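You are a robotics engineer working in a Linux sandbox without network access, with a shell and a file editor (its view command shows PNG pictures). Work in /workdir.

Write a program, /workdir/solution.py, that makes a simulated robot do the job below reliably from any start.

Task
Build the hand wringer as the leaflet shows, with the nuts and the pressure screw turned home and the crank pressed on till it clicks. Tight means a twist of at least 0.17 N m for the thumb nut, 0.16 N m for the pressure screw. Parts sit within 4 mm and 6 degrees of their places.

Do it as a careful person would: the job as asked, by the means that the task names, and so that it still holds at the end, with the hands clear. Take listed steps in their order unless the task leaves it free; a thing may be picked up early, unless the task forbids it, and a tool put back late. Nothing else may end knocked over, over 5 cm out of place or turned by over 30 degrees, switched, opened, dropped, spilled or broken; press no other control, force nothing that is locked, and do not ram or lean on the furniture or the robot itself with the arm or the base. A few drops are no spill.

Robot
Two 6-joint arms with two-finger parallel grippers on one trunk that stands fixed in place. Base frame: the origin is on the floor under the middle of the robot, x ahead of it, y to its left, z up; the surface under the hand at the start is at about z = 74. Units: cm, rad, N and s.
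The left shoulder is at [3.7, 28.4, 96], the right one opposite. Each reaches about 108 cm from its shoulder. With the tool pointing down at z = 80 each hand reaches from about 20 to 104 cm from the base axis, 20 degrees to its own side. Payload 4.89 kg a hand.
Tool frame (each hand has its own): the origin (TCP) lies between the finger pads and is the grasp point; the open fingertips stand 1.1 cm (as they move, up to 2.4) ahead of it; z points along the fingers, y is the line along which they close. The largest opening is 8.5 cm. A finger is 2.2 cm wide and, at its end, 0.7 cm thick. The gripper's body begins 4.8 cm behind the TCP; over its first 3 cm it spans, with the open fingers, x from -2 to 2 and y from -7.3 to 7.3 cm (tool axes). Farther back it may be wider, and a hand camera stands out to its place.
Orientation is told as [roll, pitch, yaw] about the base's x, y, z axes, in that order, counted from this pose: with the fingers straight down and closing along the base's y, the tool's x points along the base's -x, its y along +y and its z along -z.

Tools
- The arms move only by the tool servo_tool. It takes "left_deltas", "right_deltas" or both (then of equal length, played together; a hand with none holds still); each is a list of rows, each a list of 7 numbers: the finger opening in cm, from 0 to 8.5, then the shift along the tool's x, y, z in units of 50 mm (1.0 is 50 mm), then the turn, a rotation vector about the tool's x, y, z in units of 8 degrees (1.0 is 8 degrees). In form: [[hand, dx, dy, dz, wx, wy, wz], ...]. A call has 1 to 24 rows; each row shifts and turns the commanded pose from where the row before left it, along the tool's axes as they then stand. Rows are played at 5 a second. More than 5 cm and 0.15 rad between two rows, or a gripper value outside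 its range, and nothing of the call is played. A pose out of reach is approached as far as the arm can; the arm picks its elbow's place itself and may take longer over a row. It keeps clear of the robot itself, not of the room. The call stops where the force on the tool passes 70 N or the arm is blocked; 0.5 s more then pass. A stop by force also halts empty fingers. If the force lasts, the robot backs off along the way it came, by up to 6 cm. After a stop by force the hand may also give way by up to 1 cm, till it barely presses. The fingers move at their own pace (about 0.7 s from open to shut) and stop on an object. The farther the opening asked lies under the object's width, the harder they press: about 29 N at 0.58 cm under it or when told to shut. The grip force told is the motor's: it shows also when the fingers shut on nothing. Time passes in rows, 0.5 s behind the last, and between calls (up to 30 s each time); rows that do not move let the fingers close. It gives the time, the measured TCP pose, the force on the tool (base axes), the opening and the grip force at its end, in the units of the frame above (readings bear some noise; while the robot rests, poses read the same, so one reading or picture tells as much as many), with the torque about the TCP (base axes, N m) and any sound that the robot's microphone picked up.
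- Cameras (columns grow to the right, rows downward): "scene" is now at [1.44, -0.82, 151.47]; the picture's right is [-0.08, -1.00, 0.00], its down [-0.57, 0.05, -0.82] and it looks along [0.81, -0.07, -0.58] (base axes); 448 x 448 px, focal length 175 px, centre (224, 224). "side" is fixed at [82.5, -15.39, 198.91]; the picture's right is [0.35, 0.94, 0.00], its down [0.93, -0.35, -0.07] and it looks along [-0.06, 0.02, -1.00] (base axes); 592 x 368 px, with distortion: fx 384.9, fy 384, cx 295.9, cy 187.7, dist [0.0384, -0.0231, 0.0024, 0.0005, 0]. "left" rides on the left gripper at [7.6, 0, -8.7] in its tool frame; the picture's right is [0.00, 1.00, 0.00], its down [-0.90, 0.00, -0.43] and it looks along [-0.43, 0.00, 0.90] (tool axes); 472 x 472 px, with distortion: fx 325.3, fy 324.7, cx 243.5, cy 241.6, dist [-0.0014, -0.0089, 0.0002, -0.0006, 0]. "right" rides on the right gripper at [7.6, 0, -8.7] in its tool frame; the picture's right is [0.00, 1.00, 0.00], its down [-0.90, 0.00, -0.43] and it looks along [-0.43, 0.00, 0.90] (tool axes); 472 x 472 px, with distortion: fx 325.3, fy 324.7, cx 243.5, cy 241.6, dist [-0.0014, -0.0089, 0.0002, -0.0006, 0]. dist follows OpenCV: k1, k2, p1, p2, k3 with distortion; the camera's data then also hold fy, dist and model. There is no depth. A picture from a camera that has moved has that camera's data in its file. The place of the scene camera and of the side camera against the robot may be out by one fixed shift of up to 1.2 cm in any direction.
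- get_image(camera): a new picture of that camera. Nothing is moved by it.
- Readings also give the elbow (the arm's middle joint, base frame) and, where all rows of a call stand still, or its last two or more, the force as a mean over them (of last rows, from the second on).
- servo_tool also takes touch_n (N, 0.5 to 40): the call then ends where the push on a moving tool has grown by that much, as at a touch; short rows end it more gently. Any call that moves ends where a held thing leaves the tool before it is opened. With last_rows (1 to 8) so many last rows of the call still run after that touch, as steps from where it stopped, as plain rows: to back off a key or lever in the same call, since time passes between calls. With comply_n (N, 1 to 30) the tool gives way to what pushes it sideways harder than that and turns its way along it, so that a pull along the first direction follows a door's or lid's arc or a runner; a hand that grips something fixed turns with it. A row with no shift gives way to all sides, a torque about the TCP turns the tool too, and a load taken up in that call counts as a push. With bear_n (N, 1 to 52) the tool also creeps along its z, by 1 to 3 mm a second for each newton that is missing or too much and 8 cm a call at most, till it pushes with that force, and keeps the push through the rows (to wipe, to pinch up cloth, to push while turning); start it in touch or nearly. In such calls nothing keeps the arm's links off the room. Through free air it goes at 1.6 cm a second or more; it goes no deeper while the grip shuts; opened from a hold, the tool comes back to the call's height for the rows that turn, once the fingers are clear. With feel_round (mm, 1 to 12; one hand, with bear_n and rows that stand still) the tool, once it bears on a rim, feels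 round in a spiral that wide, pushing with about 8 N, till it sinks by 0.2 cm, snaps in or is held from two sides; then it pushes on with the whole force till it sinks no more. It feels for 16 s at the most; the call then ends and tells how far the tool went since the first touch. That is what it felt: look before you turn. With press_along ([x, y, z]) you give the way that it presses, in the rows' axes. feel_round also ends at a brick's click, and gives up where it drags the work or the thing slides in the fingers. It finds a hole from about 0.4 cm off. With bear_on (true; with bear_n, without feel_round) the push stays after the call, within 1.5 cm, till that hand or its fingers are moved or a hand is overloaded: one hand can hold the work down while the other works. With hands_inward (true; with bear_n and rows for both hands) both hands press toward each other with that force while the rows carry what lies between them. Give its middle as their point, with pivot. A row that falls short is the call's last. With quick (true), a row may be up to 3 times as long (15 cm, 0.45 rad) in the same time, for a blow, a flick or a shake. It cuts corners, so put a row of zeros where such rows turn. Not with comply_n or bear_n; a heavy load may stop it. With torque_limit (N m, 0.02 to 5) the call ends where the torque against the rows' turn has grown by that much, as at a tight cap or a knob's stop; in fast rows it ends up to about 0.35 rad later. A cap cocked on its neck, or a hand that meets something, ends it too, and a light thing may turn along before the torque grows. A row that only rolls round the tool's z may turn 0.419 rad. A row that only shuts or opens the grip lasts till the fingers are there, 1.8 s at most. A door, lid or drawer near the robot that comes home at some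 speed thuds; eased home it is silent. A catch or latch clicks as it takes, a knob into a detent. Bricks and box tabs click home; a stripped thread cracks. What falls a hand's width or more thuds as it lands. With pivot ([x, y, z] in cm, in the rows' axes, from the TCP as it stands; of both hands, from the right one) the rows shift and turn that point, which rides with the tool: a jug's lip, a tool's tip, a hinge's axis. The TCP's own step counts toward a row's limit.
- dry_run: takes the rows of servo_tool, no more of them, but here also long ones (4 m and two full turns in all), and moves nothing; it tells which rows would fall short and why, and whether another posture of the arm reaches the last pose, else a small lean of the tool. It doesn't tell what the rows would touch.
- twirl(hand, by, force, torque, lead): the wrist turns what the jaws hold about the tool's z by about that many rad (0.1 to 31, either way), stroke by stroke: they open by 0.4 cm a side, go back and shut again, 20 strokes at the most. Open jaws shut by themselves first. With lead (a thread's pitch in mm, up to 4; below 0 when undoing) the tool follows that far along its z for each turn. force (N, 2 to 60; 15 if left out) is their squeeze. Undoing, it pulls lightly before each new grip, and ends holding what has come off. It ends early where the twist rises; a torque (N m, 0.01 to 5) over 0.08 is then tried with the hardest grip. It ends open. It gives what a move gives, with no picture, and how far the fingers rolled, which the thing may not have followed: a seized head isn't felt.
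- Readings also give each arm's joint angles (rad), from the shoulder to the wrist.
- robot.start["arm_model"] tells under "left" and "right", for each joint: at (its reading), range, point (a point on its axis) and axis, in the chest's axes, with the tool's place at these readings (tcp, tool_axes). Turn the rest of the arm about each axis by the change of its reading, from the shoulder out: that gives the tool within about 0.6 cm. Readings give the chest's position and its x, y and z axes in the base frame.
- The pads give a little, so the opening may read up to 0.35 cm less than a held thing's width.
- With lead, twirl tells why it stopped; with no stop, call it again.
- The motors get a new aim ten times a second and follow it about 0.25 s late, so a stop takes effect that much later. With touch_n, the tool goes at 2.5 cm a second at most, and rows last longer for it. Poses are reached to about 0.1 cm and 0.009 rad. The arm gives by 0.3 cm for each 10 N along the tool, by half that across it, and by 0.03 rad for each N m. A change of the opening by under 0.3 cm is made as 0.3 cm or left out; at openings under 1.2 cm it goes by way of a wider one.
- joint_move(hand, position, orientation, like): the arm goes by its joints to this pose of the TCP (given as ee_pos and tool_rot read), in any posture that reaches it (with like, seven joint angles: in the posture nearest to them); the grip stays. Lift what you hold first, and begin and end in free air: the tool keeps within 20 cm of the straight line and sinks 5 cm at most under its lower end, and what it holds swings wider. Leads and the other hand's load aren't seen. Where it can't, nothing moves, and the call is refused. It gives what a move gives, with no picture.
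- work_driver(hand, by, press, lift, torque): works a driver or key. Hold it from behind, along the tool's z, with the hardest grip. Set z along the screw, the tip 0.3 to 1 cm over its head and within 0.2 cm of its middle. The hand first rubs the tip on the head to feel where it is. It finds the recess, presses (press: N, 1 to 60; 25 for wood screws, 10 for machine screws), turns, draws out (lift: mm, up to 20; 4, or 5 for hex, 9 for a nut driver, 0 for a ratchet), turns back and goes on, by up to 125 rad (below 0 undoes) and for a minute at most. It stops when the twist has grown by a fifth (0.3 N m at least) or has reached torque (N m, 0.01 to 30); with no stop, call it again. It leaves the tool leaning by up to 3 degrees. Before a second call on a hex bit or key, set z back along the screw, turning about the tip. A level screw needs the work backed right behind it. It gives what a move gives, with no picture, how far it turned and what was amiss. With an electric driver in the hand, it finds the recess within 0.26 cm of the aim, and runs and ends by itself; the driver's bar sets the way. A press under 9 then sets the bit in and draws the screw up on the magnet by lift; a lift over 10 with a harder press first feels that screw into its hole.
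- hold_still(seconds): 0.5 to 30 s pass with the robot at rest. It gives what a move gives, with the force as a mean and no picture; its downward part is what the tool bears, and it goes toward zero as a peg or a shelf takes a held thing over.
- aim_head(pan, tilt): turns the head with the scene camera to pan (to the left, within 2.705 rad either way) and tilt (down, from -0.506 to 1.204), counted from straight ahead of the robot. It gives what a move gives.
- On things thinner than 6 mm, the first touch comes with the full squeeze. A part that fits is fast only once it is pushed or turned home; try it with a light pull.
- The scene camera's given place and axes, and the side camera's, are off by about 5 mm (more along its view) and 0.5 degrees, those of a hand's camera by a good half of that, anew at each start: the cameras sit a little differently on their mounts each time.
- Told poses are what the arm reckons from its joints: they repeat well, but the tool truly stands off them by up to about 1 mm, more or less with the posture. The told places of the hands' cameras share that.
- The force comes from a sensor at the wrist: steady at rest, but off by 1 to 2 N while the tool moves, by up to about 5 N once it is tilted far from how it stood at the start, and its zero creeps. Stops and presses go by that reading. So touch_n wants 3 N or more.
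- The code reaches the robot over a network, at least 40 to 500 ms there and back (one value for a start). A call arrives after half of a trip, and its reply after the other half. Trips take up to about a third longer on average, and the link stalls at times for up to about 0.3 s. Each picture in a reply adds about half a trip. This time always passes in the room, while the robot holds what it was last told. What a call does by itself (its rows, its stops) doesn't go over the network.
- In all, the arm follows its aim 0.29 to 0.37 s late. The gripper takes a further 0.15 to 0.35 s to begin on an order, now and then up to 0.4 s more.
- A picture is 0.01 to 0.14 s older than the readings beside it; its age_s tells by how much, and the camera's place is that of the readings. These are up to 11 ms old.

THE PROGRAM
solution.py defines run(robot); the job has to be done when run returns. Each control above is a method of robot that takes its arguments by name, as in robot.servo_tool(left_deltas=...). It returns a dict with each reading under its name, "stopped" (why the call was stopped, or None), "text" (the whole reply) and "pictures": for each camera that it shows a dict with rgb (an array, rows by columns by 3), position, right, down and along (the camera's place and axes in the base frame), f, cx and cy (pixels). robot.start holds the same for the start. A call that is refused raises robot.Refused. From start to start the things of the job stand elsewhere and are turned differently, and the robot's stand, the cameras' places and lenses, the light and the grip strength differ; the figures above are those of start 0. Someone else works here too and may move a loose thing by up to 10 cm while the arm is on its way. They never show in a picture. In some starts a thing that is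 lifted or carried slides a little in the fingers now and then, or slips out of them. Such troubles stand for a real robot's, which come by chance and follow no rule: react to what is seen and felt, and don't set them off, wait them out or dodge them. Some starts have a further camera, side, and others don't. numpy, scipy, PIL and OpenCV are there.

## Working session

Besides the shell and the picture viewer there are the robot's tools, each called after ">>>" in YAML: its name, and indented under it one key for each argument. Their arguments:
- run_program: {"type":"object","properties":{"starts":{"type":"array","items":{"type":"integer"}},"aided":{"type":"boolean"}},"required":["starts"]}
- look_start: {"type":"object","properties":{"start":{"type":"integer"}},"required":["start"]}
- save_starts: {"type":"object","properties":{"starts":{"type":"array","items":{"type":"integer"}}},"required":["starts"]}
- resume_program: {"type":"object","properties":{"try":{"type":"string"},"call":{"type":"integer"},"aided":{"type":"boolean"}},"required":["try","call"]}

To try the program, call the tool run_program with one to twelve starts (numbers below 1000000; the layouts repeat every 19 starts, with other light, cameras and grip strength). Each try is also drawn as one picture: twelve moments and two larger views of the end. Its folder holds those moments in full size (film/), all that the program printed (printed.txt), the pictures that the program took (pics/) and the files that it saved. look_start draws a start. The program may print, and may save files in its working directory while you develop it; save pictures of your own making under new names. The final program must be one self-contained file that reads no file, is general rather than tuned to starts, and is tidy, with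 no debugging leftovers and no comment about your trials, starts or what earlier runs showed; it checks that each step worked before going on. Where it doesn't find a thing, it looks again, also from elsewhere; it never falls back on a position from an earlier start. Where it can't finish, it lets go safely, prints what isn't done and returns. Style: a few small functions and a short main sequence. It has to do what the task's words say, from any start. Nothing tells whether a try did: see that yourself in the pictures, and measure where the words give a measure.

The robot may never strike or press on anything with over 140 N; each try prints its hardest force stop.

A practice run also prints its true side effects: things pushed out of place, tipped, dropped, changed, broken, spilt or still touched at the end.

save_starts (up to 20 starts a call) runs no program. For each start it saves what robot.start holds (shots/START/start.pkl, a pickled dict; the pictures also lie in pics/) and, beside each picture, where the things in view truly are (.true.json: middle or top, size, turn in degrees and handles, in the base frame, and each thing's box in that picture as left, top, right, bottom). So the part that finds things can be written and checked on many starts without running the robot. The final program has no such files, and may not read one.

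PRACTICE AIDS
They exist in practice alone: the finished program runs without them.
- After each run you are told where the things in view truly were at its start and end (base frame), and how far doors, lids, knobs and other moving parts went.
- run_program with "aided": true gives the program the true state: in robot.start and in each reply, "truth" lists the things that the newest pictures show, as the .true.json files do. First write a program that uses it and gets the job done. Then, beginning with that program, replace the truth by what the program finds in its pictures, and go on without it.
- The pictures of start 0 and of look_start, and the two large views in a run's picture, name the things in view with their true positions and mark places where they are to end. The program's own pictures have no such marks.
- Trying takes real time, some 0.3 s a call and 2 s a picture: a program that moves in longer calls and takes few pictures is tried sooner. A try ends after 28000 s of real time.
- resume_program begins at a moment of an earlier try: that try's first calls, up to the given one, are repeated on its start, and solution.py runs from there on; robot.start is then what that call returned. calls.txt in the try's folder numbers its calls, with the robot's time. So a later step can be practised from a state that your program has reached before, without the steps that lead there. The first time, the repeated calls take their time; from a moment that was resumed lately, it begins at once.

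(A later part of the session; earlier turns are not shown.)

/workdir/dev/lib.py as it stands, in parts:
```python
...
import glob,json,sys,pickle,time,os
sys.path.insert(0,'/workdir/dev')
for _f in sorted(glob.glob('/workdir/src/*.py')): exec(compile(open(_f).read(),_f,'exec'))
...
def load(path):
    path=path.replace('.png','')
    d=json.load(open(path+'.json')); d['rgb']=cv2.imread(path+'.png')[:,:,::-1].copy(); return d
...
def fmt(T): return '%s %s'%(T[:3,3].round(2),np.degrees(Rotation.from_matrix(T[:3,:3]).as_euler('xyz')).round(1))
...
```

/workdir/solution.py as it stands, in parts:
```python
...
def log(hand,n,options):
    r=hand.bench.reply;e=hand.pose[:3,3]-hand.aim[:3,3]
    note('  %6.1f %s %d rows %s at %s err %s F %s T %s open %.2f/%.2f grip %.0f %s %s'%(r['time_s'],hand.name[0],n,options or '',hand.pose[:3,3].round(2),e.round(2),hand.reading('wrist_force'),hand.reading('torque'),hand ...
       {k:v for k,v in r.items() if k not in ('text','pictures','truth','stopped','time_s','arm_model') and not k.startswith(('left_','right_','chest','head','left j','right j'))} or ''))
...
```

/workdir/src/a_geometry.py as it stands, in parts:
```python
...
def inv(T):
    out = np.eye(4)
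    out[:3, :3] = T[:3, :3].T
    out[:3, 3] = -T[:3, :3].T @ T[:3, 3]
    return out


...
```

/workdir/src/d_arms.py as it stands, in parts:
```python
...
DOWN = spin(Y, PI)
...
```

>>> run_program:
  starts: [0,1,2,6,8,15]
  aided: true

```text
start 0: the program ran to its end; ended at 1098 s after 609 calls; force stops 0; side effects: none; picture: runs/026_start0/film.png
truly, at the start (base frame, cm): wringer frame middle [87.9, -12.1, 84.9], turned -91.0 degrees; drip pan middle [71.1, -41.9, 74.9], turned 5.0 degrees; bronze bearing middle [73.0, -7.0, 74.9], turned -173.0 degrees; bronze bearing middle [65.8, -24.2, 74.9], turned -106.0 degrees; middle bearing middle [61.4, -5.5, 75.9], turned -72.0 degrees; middle bearing middle [61.9, 2.1, 75.9], turned -150.0 degrees; top bearing middle [72.2, -24.5, 75.1], turned -142.0 degrees; top bearing middle [68.6, -31.4, 75.1], turned 71.0 degrees; drive roller middle [80.9, 7.9, 76.7], turned 92.0 degrees; top roller middle [79.4, 14.9, 76.7], turned -88.0 degrees; leaf spring middle [83.9, 40.6, 75.6], turned 171.0 degrees; thrust cup middle [62.5, -34.6, 74.7], turned -179.0 degrees; top bridge middle [77.0, 25.6, 75.0], turned -4.0 degrees; feed board middle [78.3, -49.4, 74.5], turned -1.0 degrees; feed board middle [82.2, -60.9, 74.5], turned 173.0 degrees; thumb nut middle [67.7, -4.8, 74.7], turned -39.0 degrees
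truly, at the end (base frame, cm): wringer frame middle [87.9, -12.1, 84.9], turned -91.0 degrees; drip pan middle [87.9, -12.1, 76.5], turned -91.0 degrees; bronze bearing middle [88.1, -0.9, 81.9], turned 89.0 degrees; bronze bearing middle [87.7, -23.3, 81.9], turned -91.0 degrees; middle bearing middle [87.8, -23.3, 84.7], turned -91.0 degrees; middle bearing middle [88.1, -0.9, 84.7], turned -91.0 degrees; top bearing middle [87.7, -23.3, 87.8], turned -91.0 degrees; top bearing middle [88.1, -0.9, 87.8], turned 89.0 degrees; drive roller middle [87.8, -13.3, 82.8], turned -1.0 degrees; top roller middle [88.1, -12.1, 86.6], turned 179.0 degrees; leaf spring middle [87.9, -12.1, 90.0], turned -91.0 degrees; thrust cup middle [87.9, -12.1, 91.7], turned -138.0 degrees; top bridge middle [88.0, -12.0, 94.2], turned 89.0 degrees; feed board middle [78.3, -49.4, 74.5], turned -1.0 degrees; feed board middle [82.2, -60.9, 74.5], turned 173.0 degrees; thumb nut middle [63.0, 22.2, 74.7], turned 169.0 degrees
Trouble: the fingers touched something on the way to the frame.
Trouble: the fingers touched something on the way to the frame.
Trouble: the fingers touched something on the way to the frame.
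Trouble: the fingers touched something on the way to the frame.
Trouble: the fingers touched something on the way to the frame.
Trouble: the fingers touched something on the way to the frame.
NOT DONE setting the frame within reach
steps 15 time 1097.5 cpu 53

start 1: the program ran to its end; ended at 2057 s after 713 calls; force stops 0; side effects: none; picture: runs/026_start1/film.png
truly, at the start (base frame, cm): wringer frame middle [68.6, 2.4, 84.9], turned -88.0 degrees; drip pan middle [48.8, -28.8, 74.9], turned 6.0 degrees; bronze bearing middle [46.5, 15.3, 74.9], turned -83.0 degrees; bronze bearing middle [43.5, -18.8, 74.9], turned -106.0 degrees; middle bearing middle [50.5, -10.5, 75.9], turned -165.0 degrees; middle bearing middle [49.5, 9.3, 75.9], turned -81.0 degrees; top bearing middle [42.2, 4.1, 75.1], turned -89.0 degrees; top bearing middle [43.4, -11.9, 75.1], turned -109.0 degrees; drive roller middle [59.1, 22.0, 76.7], turned 90.0 degrees; top roller middle [57.8, 29.0, 76.7], turned -90.0 degrees; leaf spring middle [59.7, 54.5, 75.6], turned 139.0 degrees; thrust cup middle [83.4, -35.8, 74.7], turned 169.0 degrees; top bridge middle [57.2, 38.8, 75.0], turned 1.0 degrees; feed board middle [56.9, -36.7, 74.5], turned -1.0 degrees; feed board middle [64.4, -49.0, 74.5], turned 4.0 degrees; thumb nut middle [39.7, 14.5, 74.7], turned -106.0 degrees
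truly, at the end (base frame, cm): wringer frame middle [68.6, 2.4, 84.9], turned -88.0 degrees; drip pan middle [68.6, 2.5, 76.5], turned 92.0 degrees; bronze bearing middle [68.3, 13.6, 81.9], turned -88.0 degrees; bronze bearing middle [69.0, -8.8, 81.9], turned -88.0 degrees; middle bearing middle [69.0, -8.8, 84.7], turned 92.0 degrees; middle bearing middle [68.3, 13.6, 84.7], turned -88.0 degrees; top bearing middle [68.3, 13.6, 87.8], turned -88.0 degrees; top bearing middle [69.0, -8.8, 87.8], turned -88.0 degrees; drive roller middle [68.6, 1.3, 82.8], turned 2.0 degrees; top roller middle [68.8, 2.3, 86.6], turned -179.0 degrees; leaf spring middle [68.7, 2.4, 90.0], turned 92.0 degrees; thrust cup middle [68.7, 2.3, 91.7], turned -164.0 degrees; top bridge middle [68.7, 2.3, 94.2], turned -88.0 degrees; feed board middle [74.7, 2.5, 82.8], turned 92.0 degrees; feed board middle [62.6, 2.2, 82.8], turned 92.0 degrees; thumb nut middle [70.8, 13.6, 95.1], turned -113.0 degrees
Trouble: the fingers touched something on the way to the drip pan.
Trouble: the top roller doesn't sit right.
steps 25 time 2056.7 cpu 63

start 2: the program ran to its end; ended at 1986 s after 749 calls; force stops 0; side effects: none; picture: runs/026_start2/film.png
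truly, at the start (base frame, cm): wringer frame middle [70.7, -18.7, 84.9], turned -88.0 degrees; drip pan middle [94.8, -47.3, 74.9], turned 95.0 degrees; bronze bearing middle [52.3, -17.7, 74.9], turned -20.0 degrees; bronze bearing middle [45.8, -17.3, 74.9], turned -159.0 degrees; middle bearing middle [59.3, -46.8, 75.9], turned -13.0 degrees; middle bearing middle [46.5, 0.1, 75.9], turned 85.0 degrees; top bearing middle [48.2, -9.0, 75.1], turned -83.0 degrees; top bearing middle [50.0, -46.8, 75.1], turned -108.0 degrees; drive roller middle [65.8, 1.2, 76.7], turned 97.0 degrees; top roller middle [63.7, 8.1, 76.7], turned -83.0 degrees; leaf spring middle [62.7, 29.7, 75.6], turned 10.0 degrees; thrust cup middle [82.0, -41.5, 74.7], turned -130.0 degrees; top bridge middle [61.8, 17.9, 75.0], turned -2.0 degrees; feed board middle [64.8, -55.1, 74.5], turned -179.0 degrees; feed board middle [68.7, -66.7, 74.5], turned -23.0 degrees; thumb nut middle [53.8, -10.1, 74.7], turned 64.0 degrees
truly, at the end (base frame, cm): wringer frame middle [70.7, -18.7, 84.9], turned -88.0 degrees; drip pan middle [70.6, -18.8, 76.5], turned -88.0 degrees; bronze bearing middle [71.0, -29.9, 81.9], turned -88.0 degrees; bronze bearing middle [70.4, -7.5, 81.9], turned -88.0 degrees; middle bearing middle [71.0, -29.9, 84.7], turned 92.0 degrees; middle bearing middle [70.4, -7.5, 84.7], turned 92.0 degrees; top bearing middle [70.4, -7.5, 87.8], turned -88.0 degrees; top bearing middle [71.0, -29.9, 87.8], turned -88.0 degrees; drive roller middle [70.7, -19.9, 82.8], turned 2.0 degrees; top roller middle [70.7, -18.8, 86.6], turned 2.0 degrees; leaf spring middle [70.8, -18.8, 90.0], turned 92.0 degrees; thrust cup middle [70.8, -18.8, 91.7], turned -133.0 degrees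; top bridge middle [70.8, -18.8, 94.2], turned 92.0 degrees; feed board middle [76.8, -18.5, 82.8], turned -88.0 degrees; feed board middle [64.7, -18.9, 82.8], turned 92.0 degrees; thumb nut middle [72.9, -7.5, 95.1], turned 45.0 degrees
Trouble: the fingers missed the pressure screw.
Trouble: the fingers missed the pressure screw.
Trouble: the fingers missed the pressure screw.
steps 25 time 1985.9 cpu 64

start 6: the program ran to its end; ended at 1406 s after 640 calls; force stops 0; side effects: none; picture: runs/026_start6/film.png
truly, at the start (base frame, cm): wringer frame middle [77.9, -23.9, 84.9], turned 178.0 degrees; drip pan middle [52.1, -47.4, 74.9], turned 3.0 degrees; bronze bearing middle [41.6, 3.1, 74.9], turned -172.0 degrees; bronze bearing middle [52.1, -28.9, 74.9], turned 69.0 degrees; middle bearing middle [56.5, -9.3, 75.9], turned -147.0 degrees; middle bearing middle [42.8, -12.2, 75.9], turned 173.0 degrees; top bearing middle [58.7, -21.2, 75.1], turned -106.0 degrees; top bearing middle [52.8, -35.0, 75.1], turned -101.0 degrees; drive roller middle [60.8, 1.5, 76.7], turned 90.0 degrees; top roller middle [59.5, 8.6, 76.7], turned -90.0 degrees; leaf spring middle [64.2, 30.0, 75.6], turned 7.0 degrees; thrust cup middle [50.3, -17.1, 74.7], turned -155.0 degrees; top bridge middle [57.8, 18.2, 75.0], turned 0.0 degrees; feed board middle [55.2, -55.3, 74.5], turned 1.0 degrees; feed board middle [56.1, -70.3, 74.5], turned -44.0 degrees; thumb nut middle [42.2, -30.5, 74.7], turned 90.0 degrees
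truly, at the end (base frame, cm): wringer frame middle [77.9, -23.9, 84.9], turned 178.0 degrees; drip pan middle [77.9, -23.9, 76.5], turned -2.0 degrees; bronze bearing middle [89.1, -24.3, 81.9], turned 178.0 degrees; bronze bearing middle [66.7, -23.5, 81.9], turned 178.0 degrees; middle bearing middle [66.7, -23.5, 84.8], turned -2.0 degrees; middle bearing middle [89.1, -24.3, 84.7], turned 178.0 degrees; top bearing middle [66.7, -23.5, 87.8], turned -2.0 degrees; top bearing middle [89.1, -24.3, 87.8], turned -2.0 degrees; drive roller middle [76.6, -23.8, 82.8], turned -93.0 degrees; top roller middle [77.8, -23.8, 86.7], turned -93.0 degrees; leaf spring middle [77.8, -23.9, 90.0], turned -2.0 degrees; thrust cup middle [77.8, -23.8, 91.7], turned -163.0 degrees; top bridge middle [77.9, -23.9, 94.2], turned -2.0 degrees; feed board middle [55.2, -55.3, 74.5], turned 1.0 degrees; feed board middle [56.1, -70.3, 74.5], turned -44.0 degrees; thumb nut middle [42.2, -30.5, 74.7], turned 90.0 degrees
Trouble: the fingers touched something on the way to the drip pan.
Trouble: the drip pan slipped out of the fingers.
Trouble: no hand can get the drip pan to a better place.
Trouble: the middle bearing slipped out of the fingers.
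Trouble: the fingers touched something on the way to the frame.
Trouble: the fingers touched something on the way to the frame.
Trouble: the fingers touched something on the way to the frame.
Trouble: the fingers touched something on the way to the frame.
Trouble: the fingers touched something on the way to the frame.
Trouble: the fingers touched something on the way to the frame.
NOT DONE setting the frame within reach
steps 15 time 1405.6 cpu 112

start 8: the program ran to its end; ended at 2048 s after 719 calls; force stops 0; side effects: none; picture: runs/026_start8/film.png
truly, at the start (base frame, cm): wringer frame middle [71.6, -22.2, 84.9], turned -177.0 degrees; drip pan middle [46.1, -38.8, 74.9], turned 115.0 degrees; bronze bearing middle [49.9, -4.1, 74.9], turned 94.0 degrees; bronze bearing middle [66.5, -4.3, 74.9], turned -119.0 degrees; middle bearing middle [46.3, -24.6, 75.9], turned -127.0 degrees; middle bearing middle [40.4, -10.1, 75.9], turned -163.0 degrees; top bearing middle [52.6, -12.6, 75.1], turned 7.0 degrees; top bearing middle [56.5, -35.6, 75.1], turned 10.0 degrees; drive roller middle [58.9, 2.4, 76.7], turned 91.0 degrees; top roller middle [57.6, 9.5, 76.7], turned -89.0 degrees; leaf spring middle [59.9, 32.6, 75.6], turned -7.0 degrees; thrust cup middle [81.4, -57.4, 74.7], turned 139.0 degrees; top bridge middle [56.9, 18.7, 75.0], turned 6.0 degrees; feed board middle [58.4, -56.3, 74.5], turned 180.0 degrees; feed board middle [69.8, -68.1, 74.5], turned -159.0 degrees; thumb nut middle [47.6, -10.7, 74.7], turned -12.0 degrees
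truly, at the end (base frame, cm): wringer frame middle [71.6, -22.2, 84.9], turned -177.0 degrees; drip pan middle [71.7, -22.1, 76.5], turned -177.0 degrees; bronze bearing middle [82.8, -21.6, 81.9], turned 3.0 degrees; bronze bearing middle [60.4, -22.8, 81.9], turned -177.0 degrees; middle bearing middle [60.4, -22.8, 84.7], turned 3.0 degrees; middle bearing middle [82.8, -21.6, 84.7], turned -177.0 degrees; top bearing middle [60.4, -22.8, 87.8], turned 3.0 degrees; top bearing middle [82.8, -21.6, 87.8], turned -177.0 degrees; drive roller middle [70.3, -22.2, 82.8], turned -87.0 degrees; top roller middle [71.7, -22.4, 86.6], turned 93.0 degrees; leaf spring middle [71.7, -22.2, 90.0], turned 3.0 degrees; thrust cup middle [71.6, -22.2, 91.7], turned 166.0 degrees; top bridge middle [71.6, -22.2, 94.2], turned 3.0 degrees; feed board middle [58.4, -56.3, 74.5], turned 180.0 degrees; feed board middle [69.8, -68.1, 74.5], turned -159.0 degrees; thumb nut middle [60.6, -25.2, 95.1], turned -59.0 degrees
Trouble: the bronze bearing slipped out of the fingers.
Trouble: the thumb nut slipped out of the fingers.
Trouble: the fingers missed the pressure screw.
Trouble: the fingers missed the pressure screw.
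Trouble: the fingers missed the pressure screw.
Trouble: the fingers missed the pressure screw.
Trouble: the fingers missed the pressure screw.
Trouble: the pressure screw slipped out of the fingers.
NOT DONE pressure screw
steps 20 time 2048.1 cpu 81

start 15: the program ran to its end; ended at 1382 s after 624 calls; force stops 0; side effects: none; picture: runs/026_start15/film.png
truly, at the start (base frame, cm): wringer frame middle [84.4, -14.7, 84.9], turned -93.0 degrees; drip pan middle [64.1, -44.2, 74.9], turned 162.0 degrees; bronze bearing middle [57.7, 2.5, 74.9], turned -86.0 degrees; bronze bearing middle [58.0, -25.7, 74.9], turned 30.0 degrees; middle bearing middle [68.9, -10.2, 75.9], turned -116.0 degrees; middle bearing middle [60.5, -33.0, 75.9], turned -15.0 degrees; top bearing middle [56.4, 10.8, 75.1], turned 72.0 degrees; top bearing middle [70.2, -35.0, 75.1], turned 96.0 degrees; drive roller middle [78.3, 6.4, 76.7], turned 93.0 degrees; top roller middle [76.7, 13.4, 76.7], turned -87.0 degrees; leaf spring middle [74.6, 34.6, 75.6], turned 167.0 degrees; thrust cup middle [57.9, -10.8, 74.7], turned 121.0 degrees; top bridge middle [73.7, 22.7, 75.0], turned -4.0 degrees; feed board middle [105.4, -41.3, 74.5], turned 110.0 degrees; feed board middle [69.8, -54.7, 74.5], turned 3.0 degrees; thumb nut middle [67.4, -2.7, 74.7], turned 72.0 degrees
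truly, at the end (base frame, cm): wringer frame middle [84.4, -14.7, 84.9], turned -93.0 degrees; drip pan middle [84.4, -14.8, 76.5], turned -92.0 degrees; bronze bearing middle [85.0, -3.5, 81.9], turned -93.0 degrees; bronze bearing middle [83.8, -25.9, 81.9], turned 87.0 degrees; middle bearing middle [83.8, -25.9, 84.8], turned -93.0 degrees; middle bearing middle [84.9, -3.5, 84.8], turned -93.0 degrees; top bearing middle [84.9, -3.5, 87.8], turned 88.0 degrees; top bearing middle [83.8, -25.9, 87.8], turned 87.0 degrees; drive roller middle [84.2, -16.0, 82.8], turned -3.0 degrees; top roller middle [84.3, -14.8, 86.7], turned -3.0 degrees; leaf spring middle [84.3, -14.7, 90.0], turned -93.0 degrees; thrust cup middle [84.3, -14.7, 91.7], turned 92.0 degrees; top bridge middle [84.5, -14.7, 94.2], turned 87.0 degrees; feed board middle [105.4, -41.3, 74.5], turned 110.0 degrees; feed board middle [69.8, -54.7, 74.5], turned 3.0 degrees; thumb nut middle [57.1, 7.2, 74.7], turned 124.0 degrees
Trouble: the bronze bearing slipped out of the fingers.
Trouble: the thumb nut slipped out of the fingers.
Trouble: the thumb nut slipped out of the fingers.
Trouble: the fingers touched something on the way to the frame.
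Trouble: the fingers touched something on the way to the frame.
Trouble: the fingers touched something on the way to the frame.
Trouble: the fingers touched something on the way to the frame.
NOT DONE setting the frame within reach
steps 15 time 1381.9 cpu 61
```

```bash
cd /workdir; cat dev/lg.sh; grep -n "=====\|TROUBLE" runs/026_start0/log.txt | tail -12; grep -n "frame plan" runs/026_start0/log.txt
```

```text
#!/bin/bash
# lg.sh run from-pattern nth lines : compact log
awk -v p="$2" -v n="$3" '$0~p{c++} c>=n' /workdir/runs/$1_*/log.txt | grep -v "  view" | sed 's/ rows//; s/err \[[^]]*\]//; s/{.touch_n.: /t/; s/  */ /g; s/stopped in row/STOP/; s/(right hand): //; s/(left hand): //; s/the force on the tool changed.*/touch/' | cut -c1-${5:-150} | head -${4:-60}
422:===== 10 top bearing cpu 39
472:===== 11 top bearing cpu 40
521:===== 12 leaf spring cpu 41
568:===== 13 thrust cup cpu 43
592:===== 14 bridge cpu 45
618:===== 15 setting the frame within reach cpu 46
683:TROUBLE the fingers touched something on the way to the frame 898.6
705:TROUBLE the fingers touched something on the way to the frame 938.5
727:TROUBLE the fingers touched something on the way to the frame 978.2
749:TROUBLE the fingers touched something on the way to the frame 1017.8
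771:TROUBLE the fingers touched something on the way to the frame 1057.7
793:TROUBLE the fingers touched something on the way to the frame 1097.5
619:frame plan [ 87.87 -12.02  73.93] [ -0.1   0.  -90.9] -> [ 71.87 -12.02  73.93] [ -0.1   0.  -90.9] ['thumb nut', 'thumb nut', 'pressure screw']
690:frame plan [ 87.85 -11.98  73.99] [ -0.1   0.1 -90.9] -> [ 71.85 -11.98  73.99] [ -0.1   0.1 -90.9] []
712:frame plan [ 87.85 -11.99  73.99] [ -0.1   0.1 -91. ] -> [ 71.85 -11.99  73.99] [ -0.1   0.1 -91. ] []
734:frame plan [ 87.84 -11.98  73.99] [ -0.1   0.1 -91. ] -> [ 71.84 -11.98  73.99] [ -0.1   0.1 -91. ] []
756:frame plan [ 87.83 -11.98  74.01] [ -0.1   0.2 -90.9] -> [ 71.83 -11.98  74.01] [ -0.1   0.2 -90.9] []
778:frame plan [ 87.85 -11.98  74.  ] [ -0.1   0.2 -91. ] -> [ 71.85 -11.98  74.  ] [ -0.1   0.2 -91. ] []
```

View /workdir/runs/026_start1/film.png

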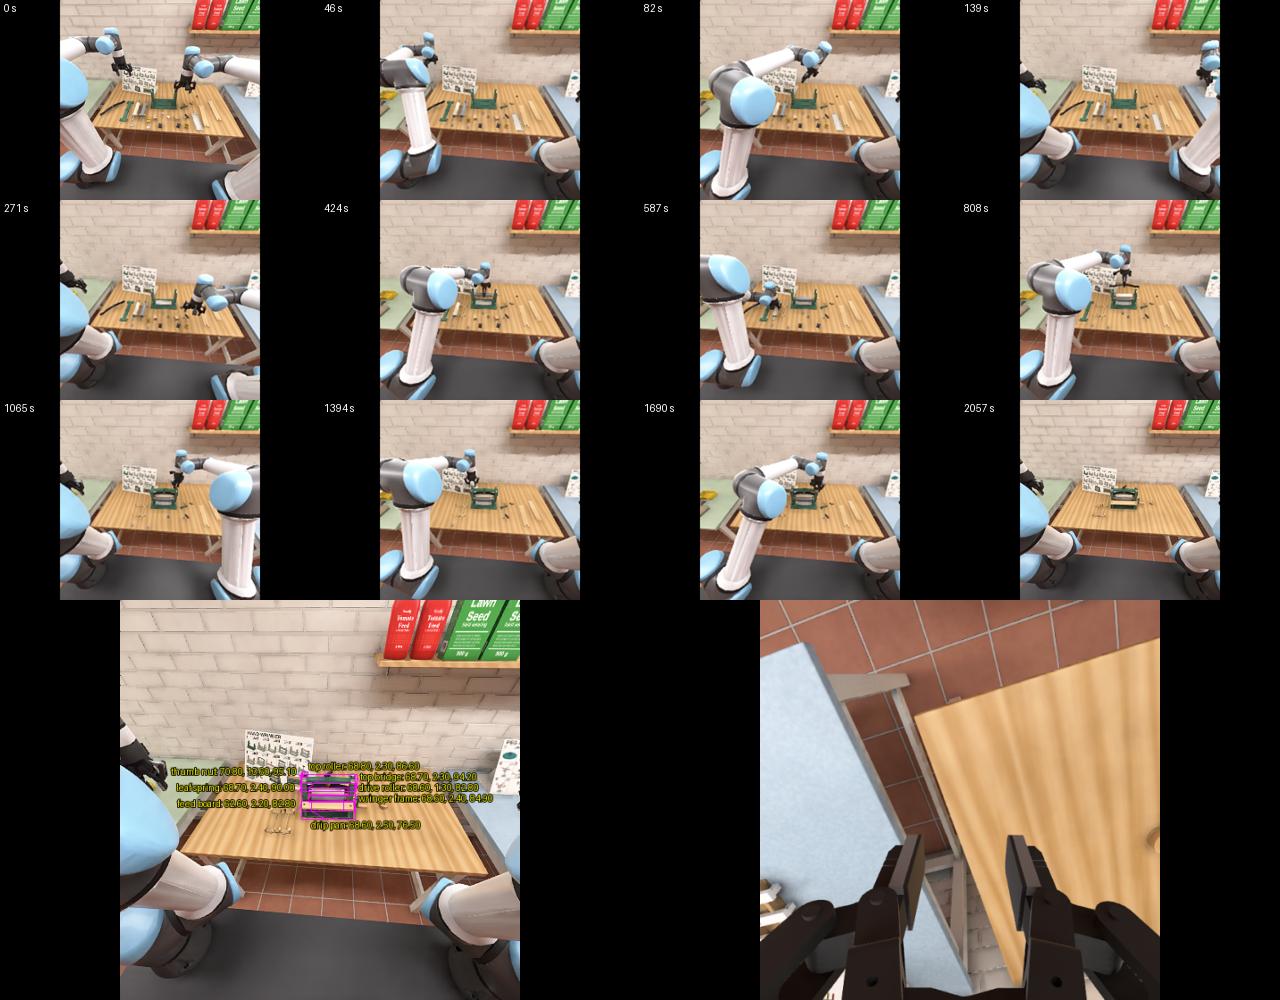

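```bash
cd /workdir; cat > dev/lg.sh <<'E'
#!/bin/bash
# lg.sh run_start from-line to-line [width]: compact log
sed -n "$2,$3p" /workdir/runs/$1/log.txt | grep -v "  view" | sed 's/ rows//; s/err \[[^]]*\]//; s/{.touch_n.: /t/; s/  */ /g; s/\[ /[/g; s/ \]/]/g; s/stopped in row/STOP/; s/(right hand): //; s/(left hand): //; s/the force on the tool changed[^{]*/touch/' | cut -c1-${4:-170}
E
dev/lg.sh 026_start0 668 705
```

```text
 878.4 l 3 at [73.84 22.03 76.81] F [0.3 -0.4 0.2] T [0.07 0.05 0.02] open 1.83/1.79 grip 0 
 881.1 l 4 t10} at [73.81 22.02 81.77] F [0.2 -0.4 -0.4] T [0.1 -0.01 -0.02] open 1.83/1.79 grip 0 
 883.8 l 9 at [81.33 -0.72 88.27] F [0.5 0.1 -0.8] T [0.01 0.05 -0.02] open 2.56/2.60 grip 0 
 888.2 r 18 at [80.81 -22.87 88.28] F [-0.2 1.1 1.5] T [-0.12 0.01 -0.01] open 2.56/2.60 grip 0 
sight frame [0.107 -0.192 0.005 0.001 -0.001 0.001] 0.43 353 [87.98 -12.21 73.94] [-0. 0. -90.8]
sight frame [0.124 0.035 0.02 0.002 -0.001 -0.001] 0.41 345 [88.05 -12.08 73.96] [0. 0.2 -90.9]
 891.7 l 2 at [81.38 -0.95 86.25] F [0.9 0. -0.5] T [0.01 0.1 0.] open 2.56/2.60 grip 0 
 893.1 l 6 t6} at [81.49 -0.94 85.29] F [0.6 0.2 -0.6] T [-0.01 0.05 -0.01] open 2.56/2.60 grip 0 STOP 4 touch{'stopped in row 4 (left hand)': "the force on the tool chan
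 894.3 l 2 at [81.47 -0.92 89.26] F [0.4 0.1 -0.8] T [0. 0.03 -0.03] open 2.56/2.60 grip 0 
 895.6 l 3 at [81.48 -0.92 89.26] F [0.4 0.2 -1.1] T [-0.02 0.01 -0.04] open 2.56/2.60 grip 0 
 896.9 r 3 at [80.81 -22.9 88.3] F [-0.2 1.2 1.2] T [-0.14 0.01 -0.02] open 2.56/2.60 grip 0 
 898.6 l 5 at [81.43 -0.84 94.27] F [0. -0.1 -1.2] T [0.03 -0.04 -0.02] open 2.56/2.60 grip 0 
 898.6 r 5 at [80.82 -22.89 93.37] F [-0.6 1.6 0.6] T [-0.2 -0.09 -0.04] open 2.56/2.60 grip 0 
TROUBLE the fingers touched something on the way to the frame 898.6
 903.8 l 22 at [42.1 58.09 109.75] F [0.4 -0.1 -1.3] T [0.03 0.06 -0.03] open 2.56/2.60 grip 0 
 908.0 r 17 at [80.57 -6.48 106.94] F [0.2 1. 1.2] T [-0.13 0.04 -0.03] open 8.53/8.50 grip 0 
 911.3 r 7 at [80.26 -24.46 107.03] F [0.6 1.8 1.8] T [-0.28 0.1 0.] open 8.53/8.50 grip 0 
frame 0.45 [87.85 -11.98 73.99] [-0.1 0.1 -90.9]
frame plan [87.85 -11.98 73.99] [-0.1 0.1 -90.9] -> [71.85 -11.98 73.99] [-0.1 0.1 -90.9] []
 918.0 r 22 at [41.76 -57.81 110.1] F [-0.8 1.7 1.6] T [-0.22 -0.11 0.03] open 8.53/8.50 grip 0 
 923.4 l 23 at [81.34 -0.76 88.32] F [0.7 0.2 -0.6] T [-0.01 0.08 -0.03] open 2.56/2.60 grip 0 
 927.7 r 18 at [80.82 -23.01 88.26] F [-1.1 0.8 1.8] T [-0.11 -0.11 -0.01] open 2.60/2.60 grip 0 
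sight frame [0.131 -0.223 -0.056 -0.001 -0.001 -0.] 0.4 353 [87.98 -12.2 73.93] [-0. 0.1 -90.9]
sight frame [0.121 0.036 0.008 0.001 -0.001 0.] 0.41 344 [88.03 -12.06 73.97] [-0. 0.2 -90.9]
 931.5 l 2 at [81.43 -0.92 86.31] F [0.5 0.2 -0.5] T [-0.02 0.05 -0.03] open 2.56/2.60 grip 0 
 933.0 l 6 t6} at [81.44 -0.91 85.28] F [-0.2 0.2 -0.2] T [-0.02 -0.05 -0.01] open 2.56/2.60 grip 0 STOP 4 touch{'stopped in row 4 (left hand)': "the force on the tool ch
 934.1 l 2 at [81.45 -0.92 89.26] F [0.9 0.5 -1.7] T [-0.06 0.08 -0.04] open 2.56/2.60 grip 0 
 935.4 l 3 at [81.45 -0.92 89.25] F [0.6 0.6 -1.6] T [-0.07 0.03 -0.05] open 2.56/2.60 grip 0 
 936.7 r 3 at [80.81 -23.06 88.28] F [-0.9 0.8 1.3] T [-0.1 -0.07 -0.01] open 2.60/2.60 grip 0 
 938.5 l 5 at [81.42 -0.89 94.24] F [0.6 0.1 -1.] T [0. 0.05 -0.02] open 2.56/2.60 grip 0 
 938.5 r 5 at [80.84 -23.03 93.31] F [0.4 1.6 0.7] T [-0.19 0.06 -0.02] open 2.60/2.60 grip 0 
TROUBLE the fingers touched something on the way to the frame 938.5
```

```bash
cd /workdir; for s in 1 2 6 8 15; do echo "--- $s"; grep -n "TROUBLE\|SLID\|stopover" runs/026_start$s/log.txt | cut -c1-220; done
```

```text
--- 1
111:TROUBLE the fingers touched something on the way to the drip pan 199.9
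438:TROUBLE the top roller doesn't sit right 615.4
455:held top roller ([-0.04, -0.05, 0.07, -0.0, 0.0, 0.01], np.float64(0.42)) ([-0.13, 0.03, 0.5, -0.0, 0.07, 0.0], np.float64(0.58)) SLID
777:held pressure screw ([0.1, 0.03, 0.06, -0.0, 0.0, -0.0], np.float64(0.33)) ([-0.39, 0.03, -0.22, -0.01, -0.04, 0.0], np.float64(0.47)) SLID
--- 2
717:stopover pressure screw right (0, 0) [ 91.48 -25.56  74.88] [90.  -0.  95.8] -> [ 52.8  -18.03  74.88] [90.  0.  0.]
742:TROUBLE the fingers missed the pressure screw 1582.3
761:TROUBLE the fingers missed the pressure screw 1611.7
780:TROUBLE the fingers missed the pressure screw 1641.2
801:held pressure screw ([0.05, 0.05, 0.02, -0.0, 0.0, 0.0], np.float64(0.36)) ([-0.23, 0.05, -0.38, 0.0, -0.08, -0.02], np.float64(0.51)) SLID
--- 6
109:TROUBLE the fingers touched something on the way to the drip pan 205.8
134:TROUBLE the drip pan slipped out of the fingers 260.4
146:TROUBLE no hand can get the drip pan to a better place 282.1
405:TROUBLE the middle bearing slipped out of the fingers 691.1
418:stopover middle bearing left (-0.6, 0) [ 44.81 -12.84  75.48] [-84.5  90.  -90.9] -> [ 51. -24.  74.] [0. 0. 0.]
710:TROUBLE the fingers touched something on the way to the frame 1172.4
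733:TROUBLE the fingers touched something on the way to the frame 1219.5
756:TROUBLE the fingers touched something on the way to the frame 1266.1
779:TROUBLE the fingers touched something on the way to the frame 1312.7
802:TROUBLE the fingers touched something on the way to the frame 1359.5
825:TROUBLE the fingers touched something on the way to the frame 1405.6
--- 8
205:TROUBLE the bronze bearing slipped out of the fingers 336.8
224:stopover bronze bearing right (0, 0) [50.03 -3.18 73.99] [  0.   -0.  -91.4] -> [ 46.2 -17.   74. ] [ 0.  0. 90.]
396:held middle bearing ([0.06, -0.0, 0.2, -0.0, -0.0, 0.01], np.float64(0.27)) ([0.02, 0.0, 0.45, -0.0, 0.0, 0.01], np.float64(0.52)) SLID
700:stopover thumb nut left (0, 0) [74.06 -9.49 73.99] [ -0.   -0.  -58.3] -> [ 49.2 -20.   74. ] [0. 0. 0.]
710:TROUBLE the thumb nut slipped out of the fingers 1345.5
722:stopover thumb nut left (-0.8, 0) [86.03 -8.31 73.98] [-0.  -0.  76.3] -> [ 49.2 -19.   74. ] [0. 0. 0.]
799:stopover pressure screw right (0, 0) [ 74.32 -42.76  74.88] [ 90.    0.  166.6] -> [ 49.2  -27.02  74.88] [90.  0.  0.]
826:TROUBLE the fingers missed the pressure screw 1871.8
846:TROUBLE the fingers missed the pressure screw 1907.2
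866:TROUBLE the fingers missed the pressure screw 1943.3
886:TROUBLE the fingers missed the pressure screw 1979.2
906:TROUBLE the fingers missed the pressure screw 2014.1
925:TROUBLE the pressure screw slipped out of the fingers 2048.1
--- 15
200:TROUBLE the bronze bearing slipped out of the fingers 355.6
583:held thrust cup ([-0.07, -0.05, 0.08, 0.0, 0.01, -0.0], np.float64(0.55)) ([-0.16, -0.05, 0.21, 0.01, 0.01, -0.01], np.float64(0.64)) SLID
624:stopover thumb nut right (0, 0) [ 64.1  -27.01  73.96] [ 0.   0.  37.2] -> [ 58.  -43.8  74. ] [0. 0. 0.]
633:TROUBLE the thumb nut slipped out of the fingers 1001.4
647:stopover thumb nut right (0, 0) [67.44 -2.64 74.  ] [ -0.    0.  -96.9] -> [57.   7.2 74. ] [0. 0. 0.]
655:TROUBLE the thumb nut slipped out of the fingers 1041.0
670:stopover thumb nut right (0, 0) [ 63.83 -26.99  74.02] [-0.   0.  -0.6] -> [ 58.  -43.8  74. ] [0. 0. 0.]
685:stopover thumb nut right (0, 0) [ 71.97 -19.51  73.99] [ 0.   0.  74.9] -> [ 70.  -45.8  74. ] [0. 0. 0.]
702:stopover thumb nut right (0, 0) [ 65.36 -19.41  73.99] [ 0.   0.  74.8] -> [ 64.  -45.8  74. ] [0. 0. 0.]
717:stopover thumb nut right (0, 0) [67.52 -2.58 73.98] [ -0.    0.  -59.1] -> [57.   7.2 74. ] [0. 0. 0.]
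746:TROUBLE the fingers touched something on the way to the frame 1241.6
768:TROUBLE the fingers touched something on the way to the frame 1288.1
790:TROUBLE the fingers touched something on the way to the frame 1334.5
812:TROUBLE the fingers touched something on the way to the frame 1381.9
```

```bash
cd /workdir; sed -n 678p runs/026_start0/log.txt; ls runs/026_start0; grep -n "TROUBLE" -B8 runs/026_start15/log.txt | grep "stopped in" | tail -2;  grep -n "TROUBLE" -B8 runs/026_start6/log.txt | grep "stopped in" | tail -2; ls runs/026_start0/over | tail -12; sed -n 672,676p runs/026_start0/log.txt | cut -c1-100
```

```text
   894.3 l 2 rows  at [81.47 -0.92 89.26] err [-0.02  0.02 -0.03] F [ 0.4  0.1 -0.8] T [ 0.    0.03 -0.03] open 2.56/2.60 grip 0  
calls.txt
film
film.png
log.txt
over
pics
printed.txt
solution.py
state_1.pk
state_10.pk
state_11.pk
state_12.pk
state_13.pk
state_14.pk
state_15.pk
state_2.pk
state_3.pk
state_4.pk
state_5.pk
state_6.pk
state_7.pk
state_8.pk
state_9.pk
views
784-  1327.3 l 6 rows {'touch_n': 6} at [78.31 -3.29 85.22] err [0. 0. 0.] F [-1.1  0.1  1.3] T [-0.01 -0.22 -0.05] open 2.56/2.60 grip 0 stopped in row 5 (left hand): the force on the tool changed by as much as w {'stopped in row 5 (left hand)': "the force on the tool changed by as much as was asked; the commanded pose now lies on the row's line, as far along as the tool got"}
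806-  1374.8 l 6 rows {'touch_n': 6} at [78.3  -3.29 85.28] err [0. 0. 0.] F [-1.3  0.4  0.6] T [-0.05 -0.23 -0.05] open 2.56/2.60 grip 0 stopped in row 4 (left hand): the force on the tool changed by as much as w {'stopped in row 4 (left hand)': "the force on the tool changed by as much as was asked; the commanded pose now lies on the row's line, as far along as the tool got"}
796-  1352.4 l 6 rows {'touch_n': 6} at [ 66.91 -16.79  85.23] err [0. 0. 0.] F [-0.7 -0.6 -0.9] T [ 0.09 -0.09  0.04] open 2.55/2.60 grip 0 stopped in row 5 (left hand): the force on the tool changed by as much as w {'stopped in row 5 (left hand)': "the force on the tool changed by as much as was asked; the commanded pose now lies on the row's line, as far along as the tool got"}
819-  1398.8 l 6 rows {'touch_n': 6} at [ 66.94 -16.83  85.24] err [0. 0. 0.] F [ 0.1 -0.7 -1.2] T [0.09 0.04 0.  ] open 2.55/2.60 grip 0 stopped in row 5 (left hand): the force on the tool changed by as much as w {'stopped in row 5 (left hand)': "the force on the tool changed by as much as was asked; the commanded pose now lies on the row's line, as far along as the tool got"}
082_frame.jpg
083_frame.jpg
086_frame.jpg
087_frame.jpg
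090_frame.jpg
091_frame.jpg
094_frame.jpg
095_frame.jpg
098_frame.jpg
099_frame.jpg
102_frame.jpg
103_frame.jpg
  view 82 left tool-vs-reading [ 0.014 -0.025  0.035] [-0.0014  0.0003 -0.0001]
sight frame [ 0.107 -0.192  0.005  0.001 -0.001  0.001] 0.43 353 [ 87.98 -12.21  73.94] [ -0.    0. 
  view 83 right tool-vs-reading [-0.008 -0.035  0.019] [-0.0007 -0.001   0.0012]
sight frame [ 0.124  0.035  0.02   0.002 -0.001 -0.001] 0.41 345 [ 88.05 -12.08  73.96] [  0.    0.2
   891.7 l 2 rows  at [81.38 -0.95 86.25] err [-0.04 -0.03 -0.02] F [ 0.9  0.  -0.5] T [0.01 0.1  0.
```

```bash
cd /workdir; cat > dev/tmp/sv.py <<'E'
"sv.py out run n n n: montage of views (rotated)"
import sys,pickle,cv2,numpy as np
sys.path.insert(0,'/workdir/dev')
from mont import mont
ims=[]
for a in sys.argv[2:]:
    if not a.isdigit(): run=a;continue
    d=pickle.load(open('/workdir/runs/%s/views/%03d.pk'%(run,int(a)),'rb'))
    im=cv2.rotate(d['rgb'][:,:,::-1].copy(),cv2.ROTATE_180);cv2.putText(im,a,(5,20),0,.6,(255,255,255),2);ims.append(im)
n=min(3,len(ims));ims+=[ims[0]*0]*(-len(ims)%n)
cv2.imwrite(sys.argv[1],np.vstack([np.hstack(ims[k:k+n]) for k in range(0,len(ims),n)]))
E
python3 dev/tmp/sv.py dev/tmp/o.png 026_start0 82 83; cat dev/mont.py | head -20; python3 - <<'E'
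exec(open('/workdir/dev/lib.py').read())
import pickle
for n in 82,83:
    d=pickle.load(open('/workdir/runs/026_start0/views/%03d.pk'%n,'rb'));print(fmt(d['tool']@inv(DOWN)))
E
```

```text
import sys, cv2, numpy as np
def mont(files, out, cols=3, scale=1.0, labels=None):
    ims=[cv2.imread(f) if isinstance(f,str) else f for f in files]
    ims=[cv2.resize(i,None,fx=scale,fy=scale,interpolation=cv2.INTER_CUBIC if scale>1 else cv2.INTER_AREA) for i in ims]
    h=max(i.shape[0] for i in ims); w=max(i.shape[1] for i in ims)
    rows=(len(ims)+cols-1)//cols
    M=np.zeros((rows*h,cols*w,3),np.uint8)
    for k,i in enumerate(ims):
        r,c=divmod(k,cols); M[r*h:r*h+i.shape[0],c*w:c*w+i.shape[1]]=i
        lab=labels[k] if labels else (files[k][-28:] if isinstance(files[k],str) else str(k))
        cv2.putText(M,lab,(c*w+3,r*h+14),0,0.45,(0,0,0),3);cv2.putText(M,lab,(c*w+3,r*h+14),0,0.45,(0,255,255),1)
    cv2.imwrite(out,M)
if __name__=='__main__':
    mont(sys.argv[4:],sys.argv[1],int(sys.argv[2]),float(sys.argv[3]))
[81.32 -0.72 88.23] [ -0.  -11.4  -1. ]
[ 80.82 -22.93  88.28] [  0.2 -11.3  -0.9]
```

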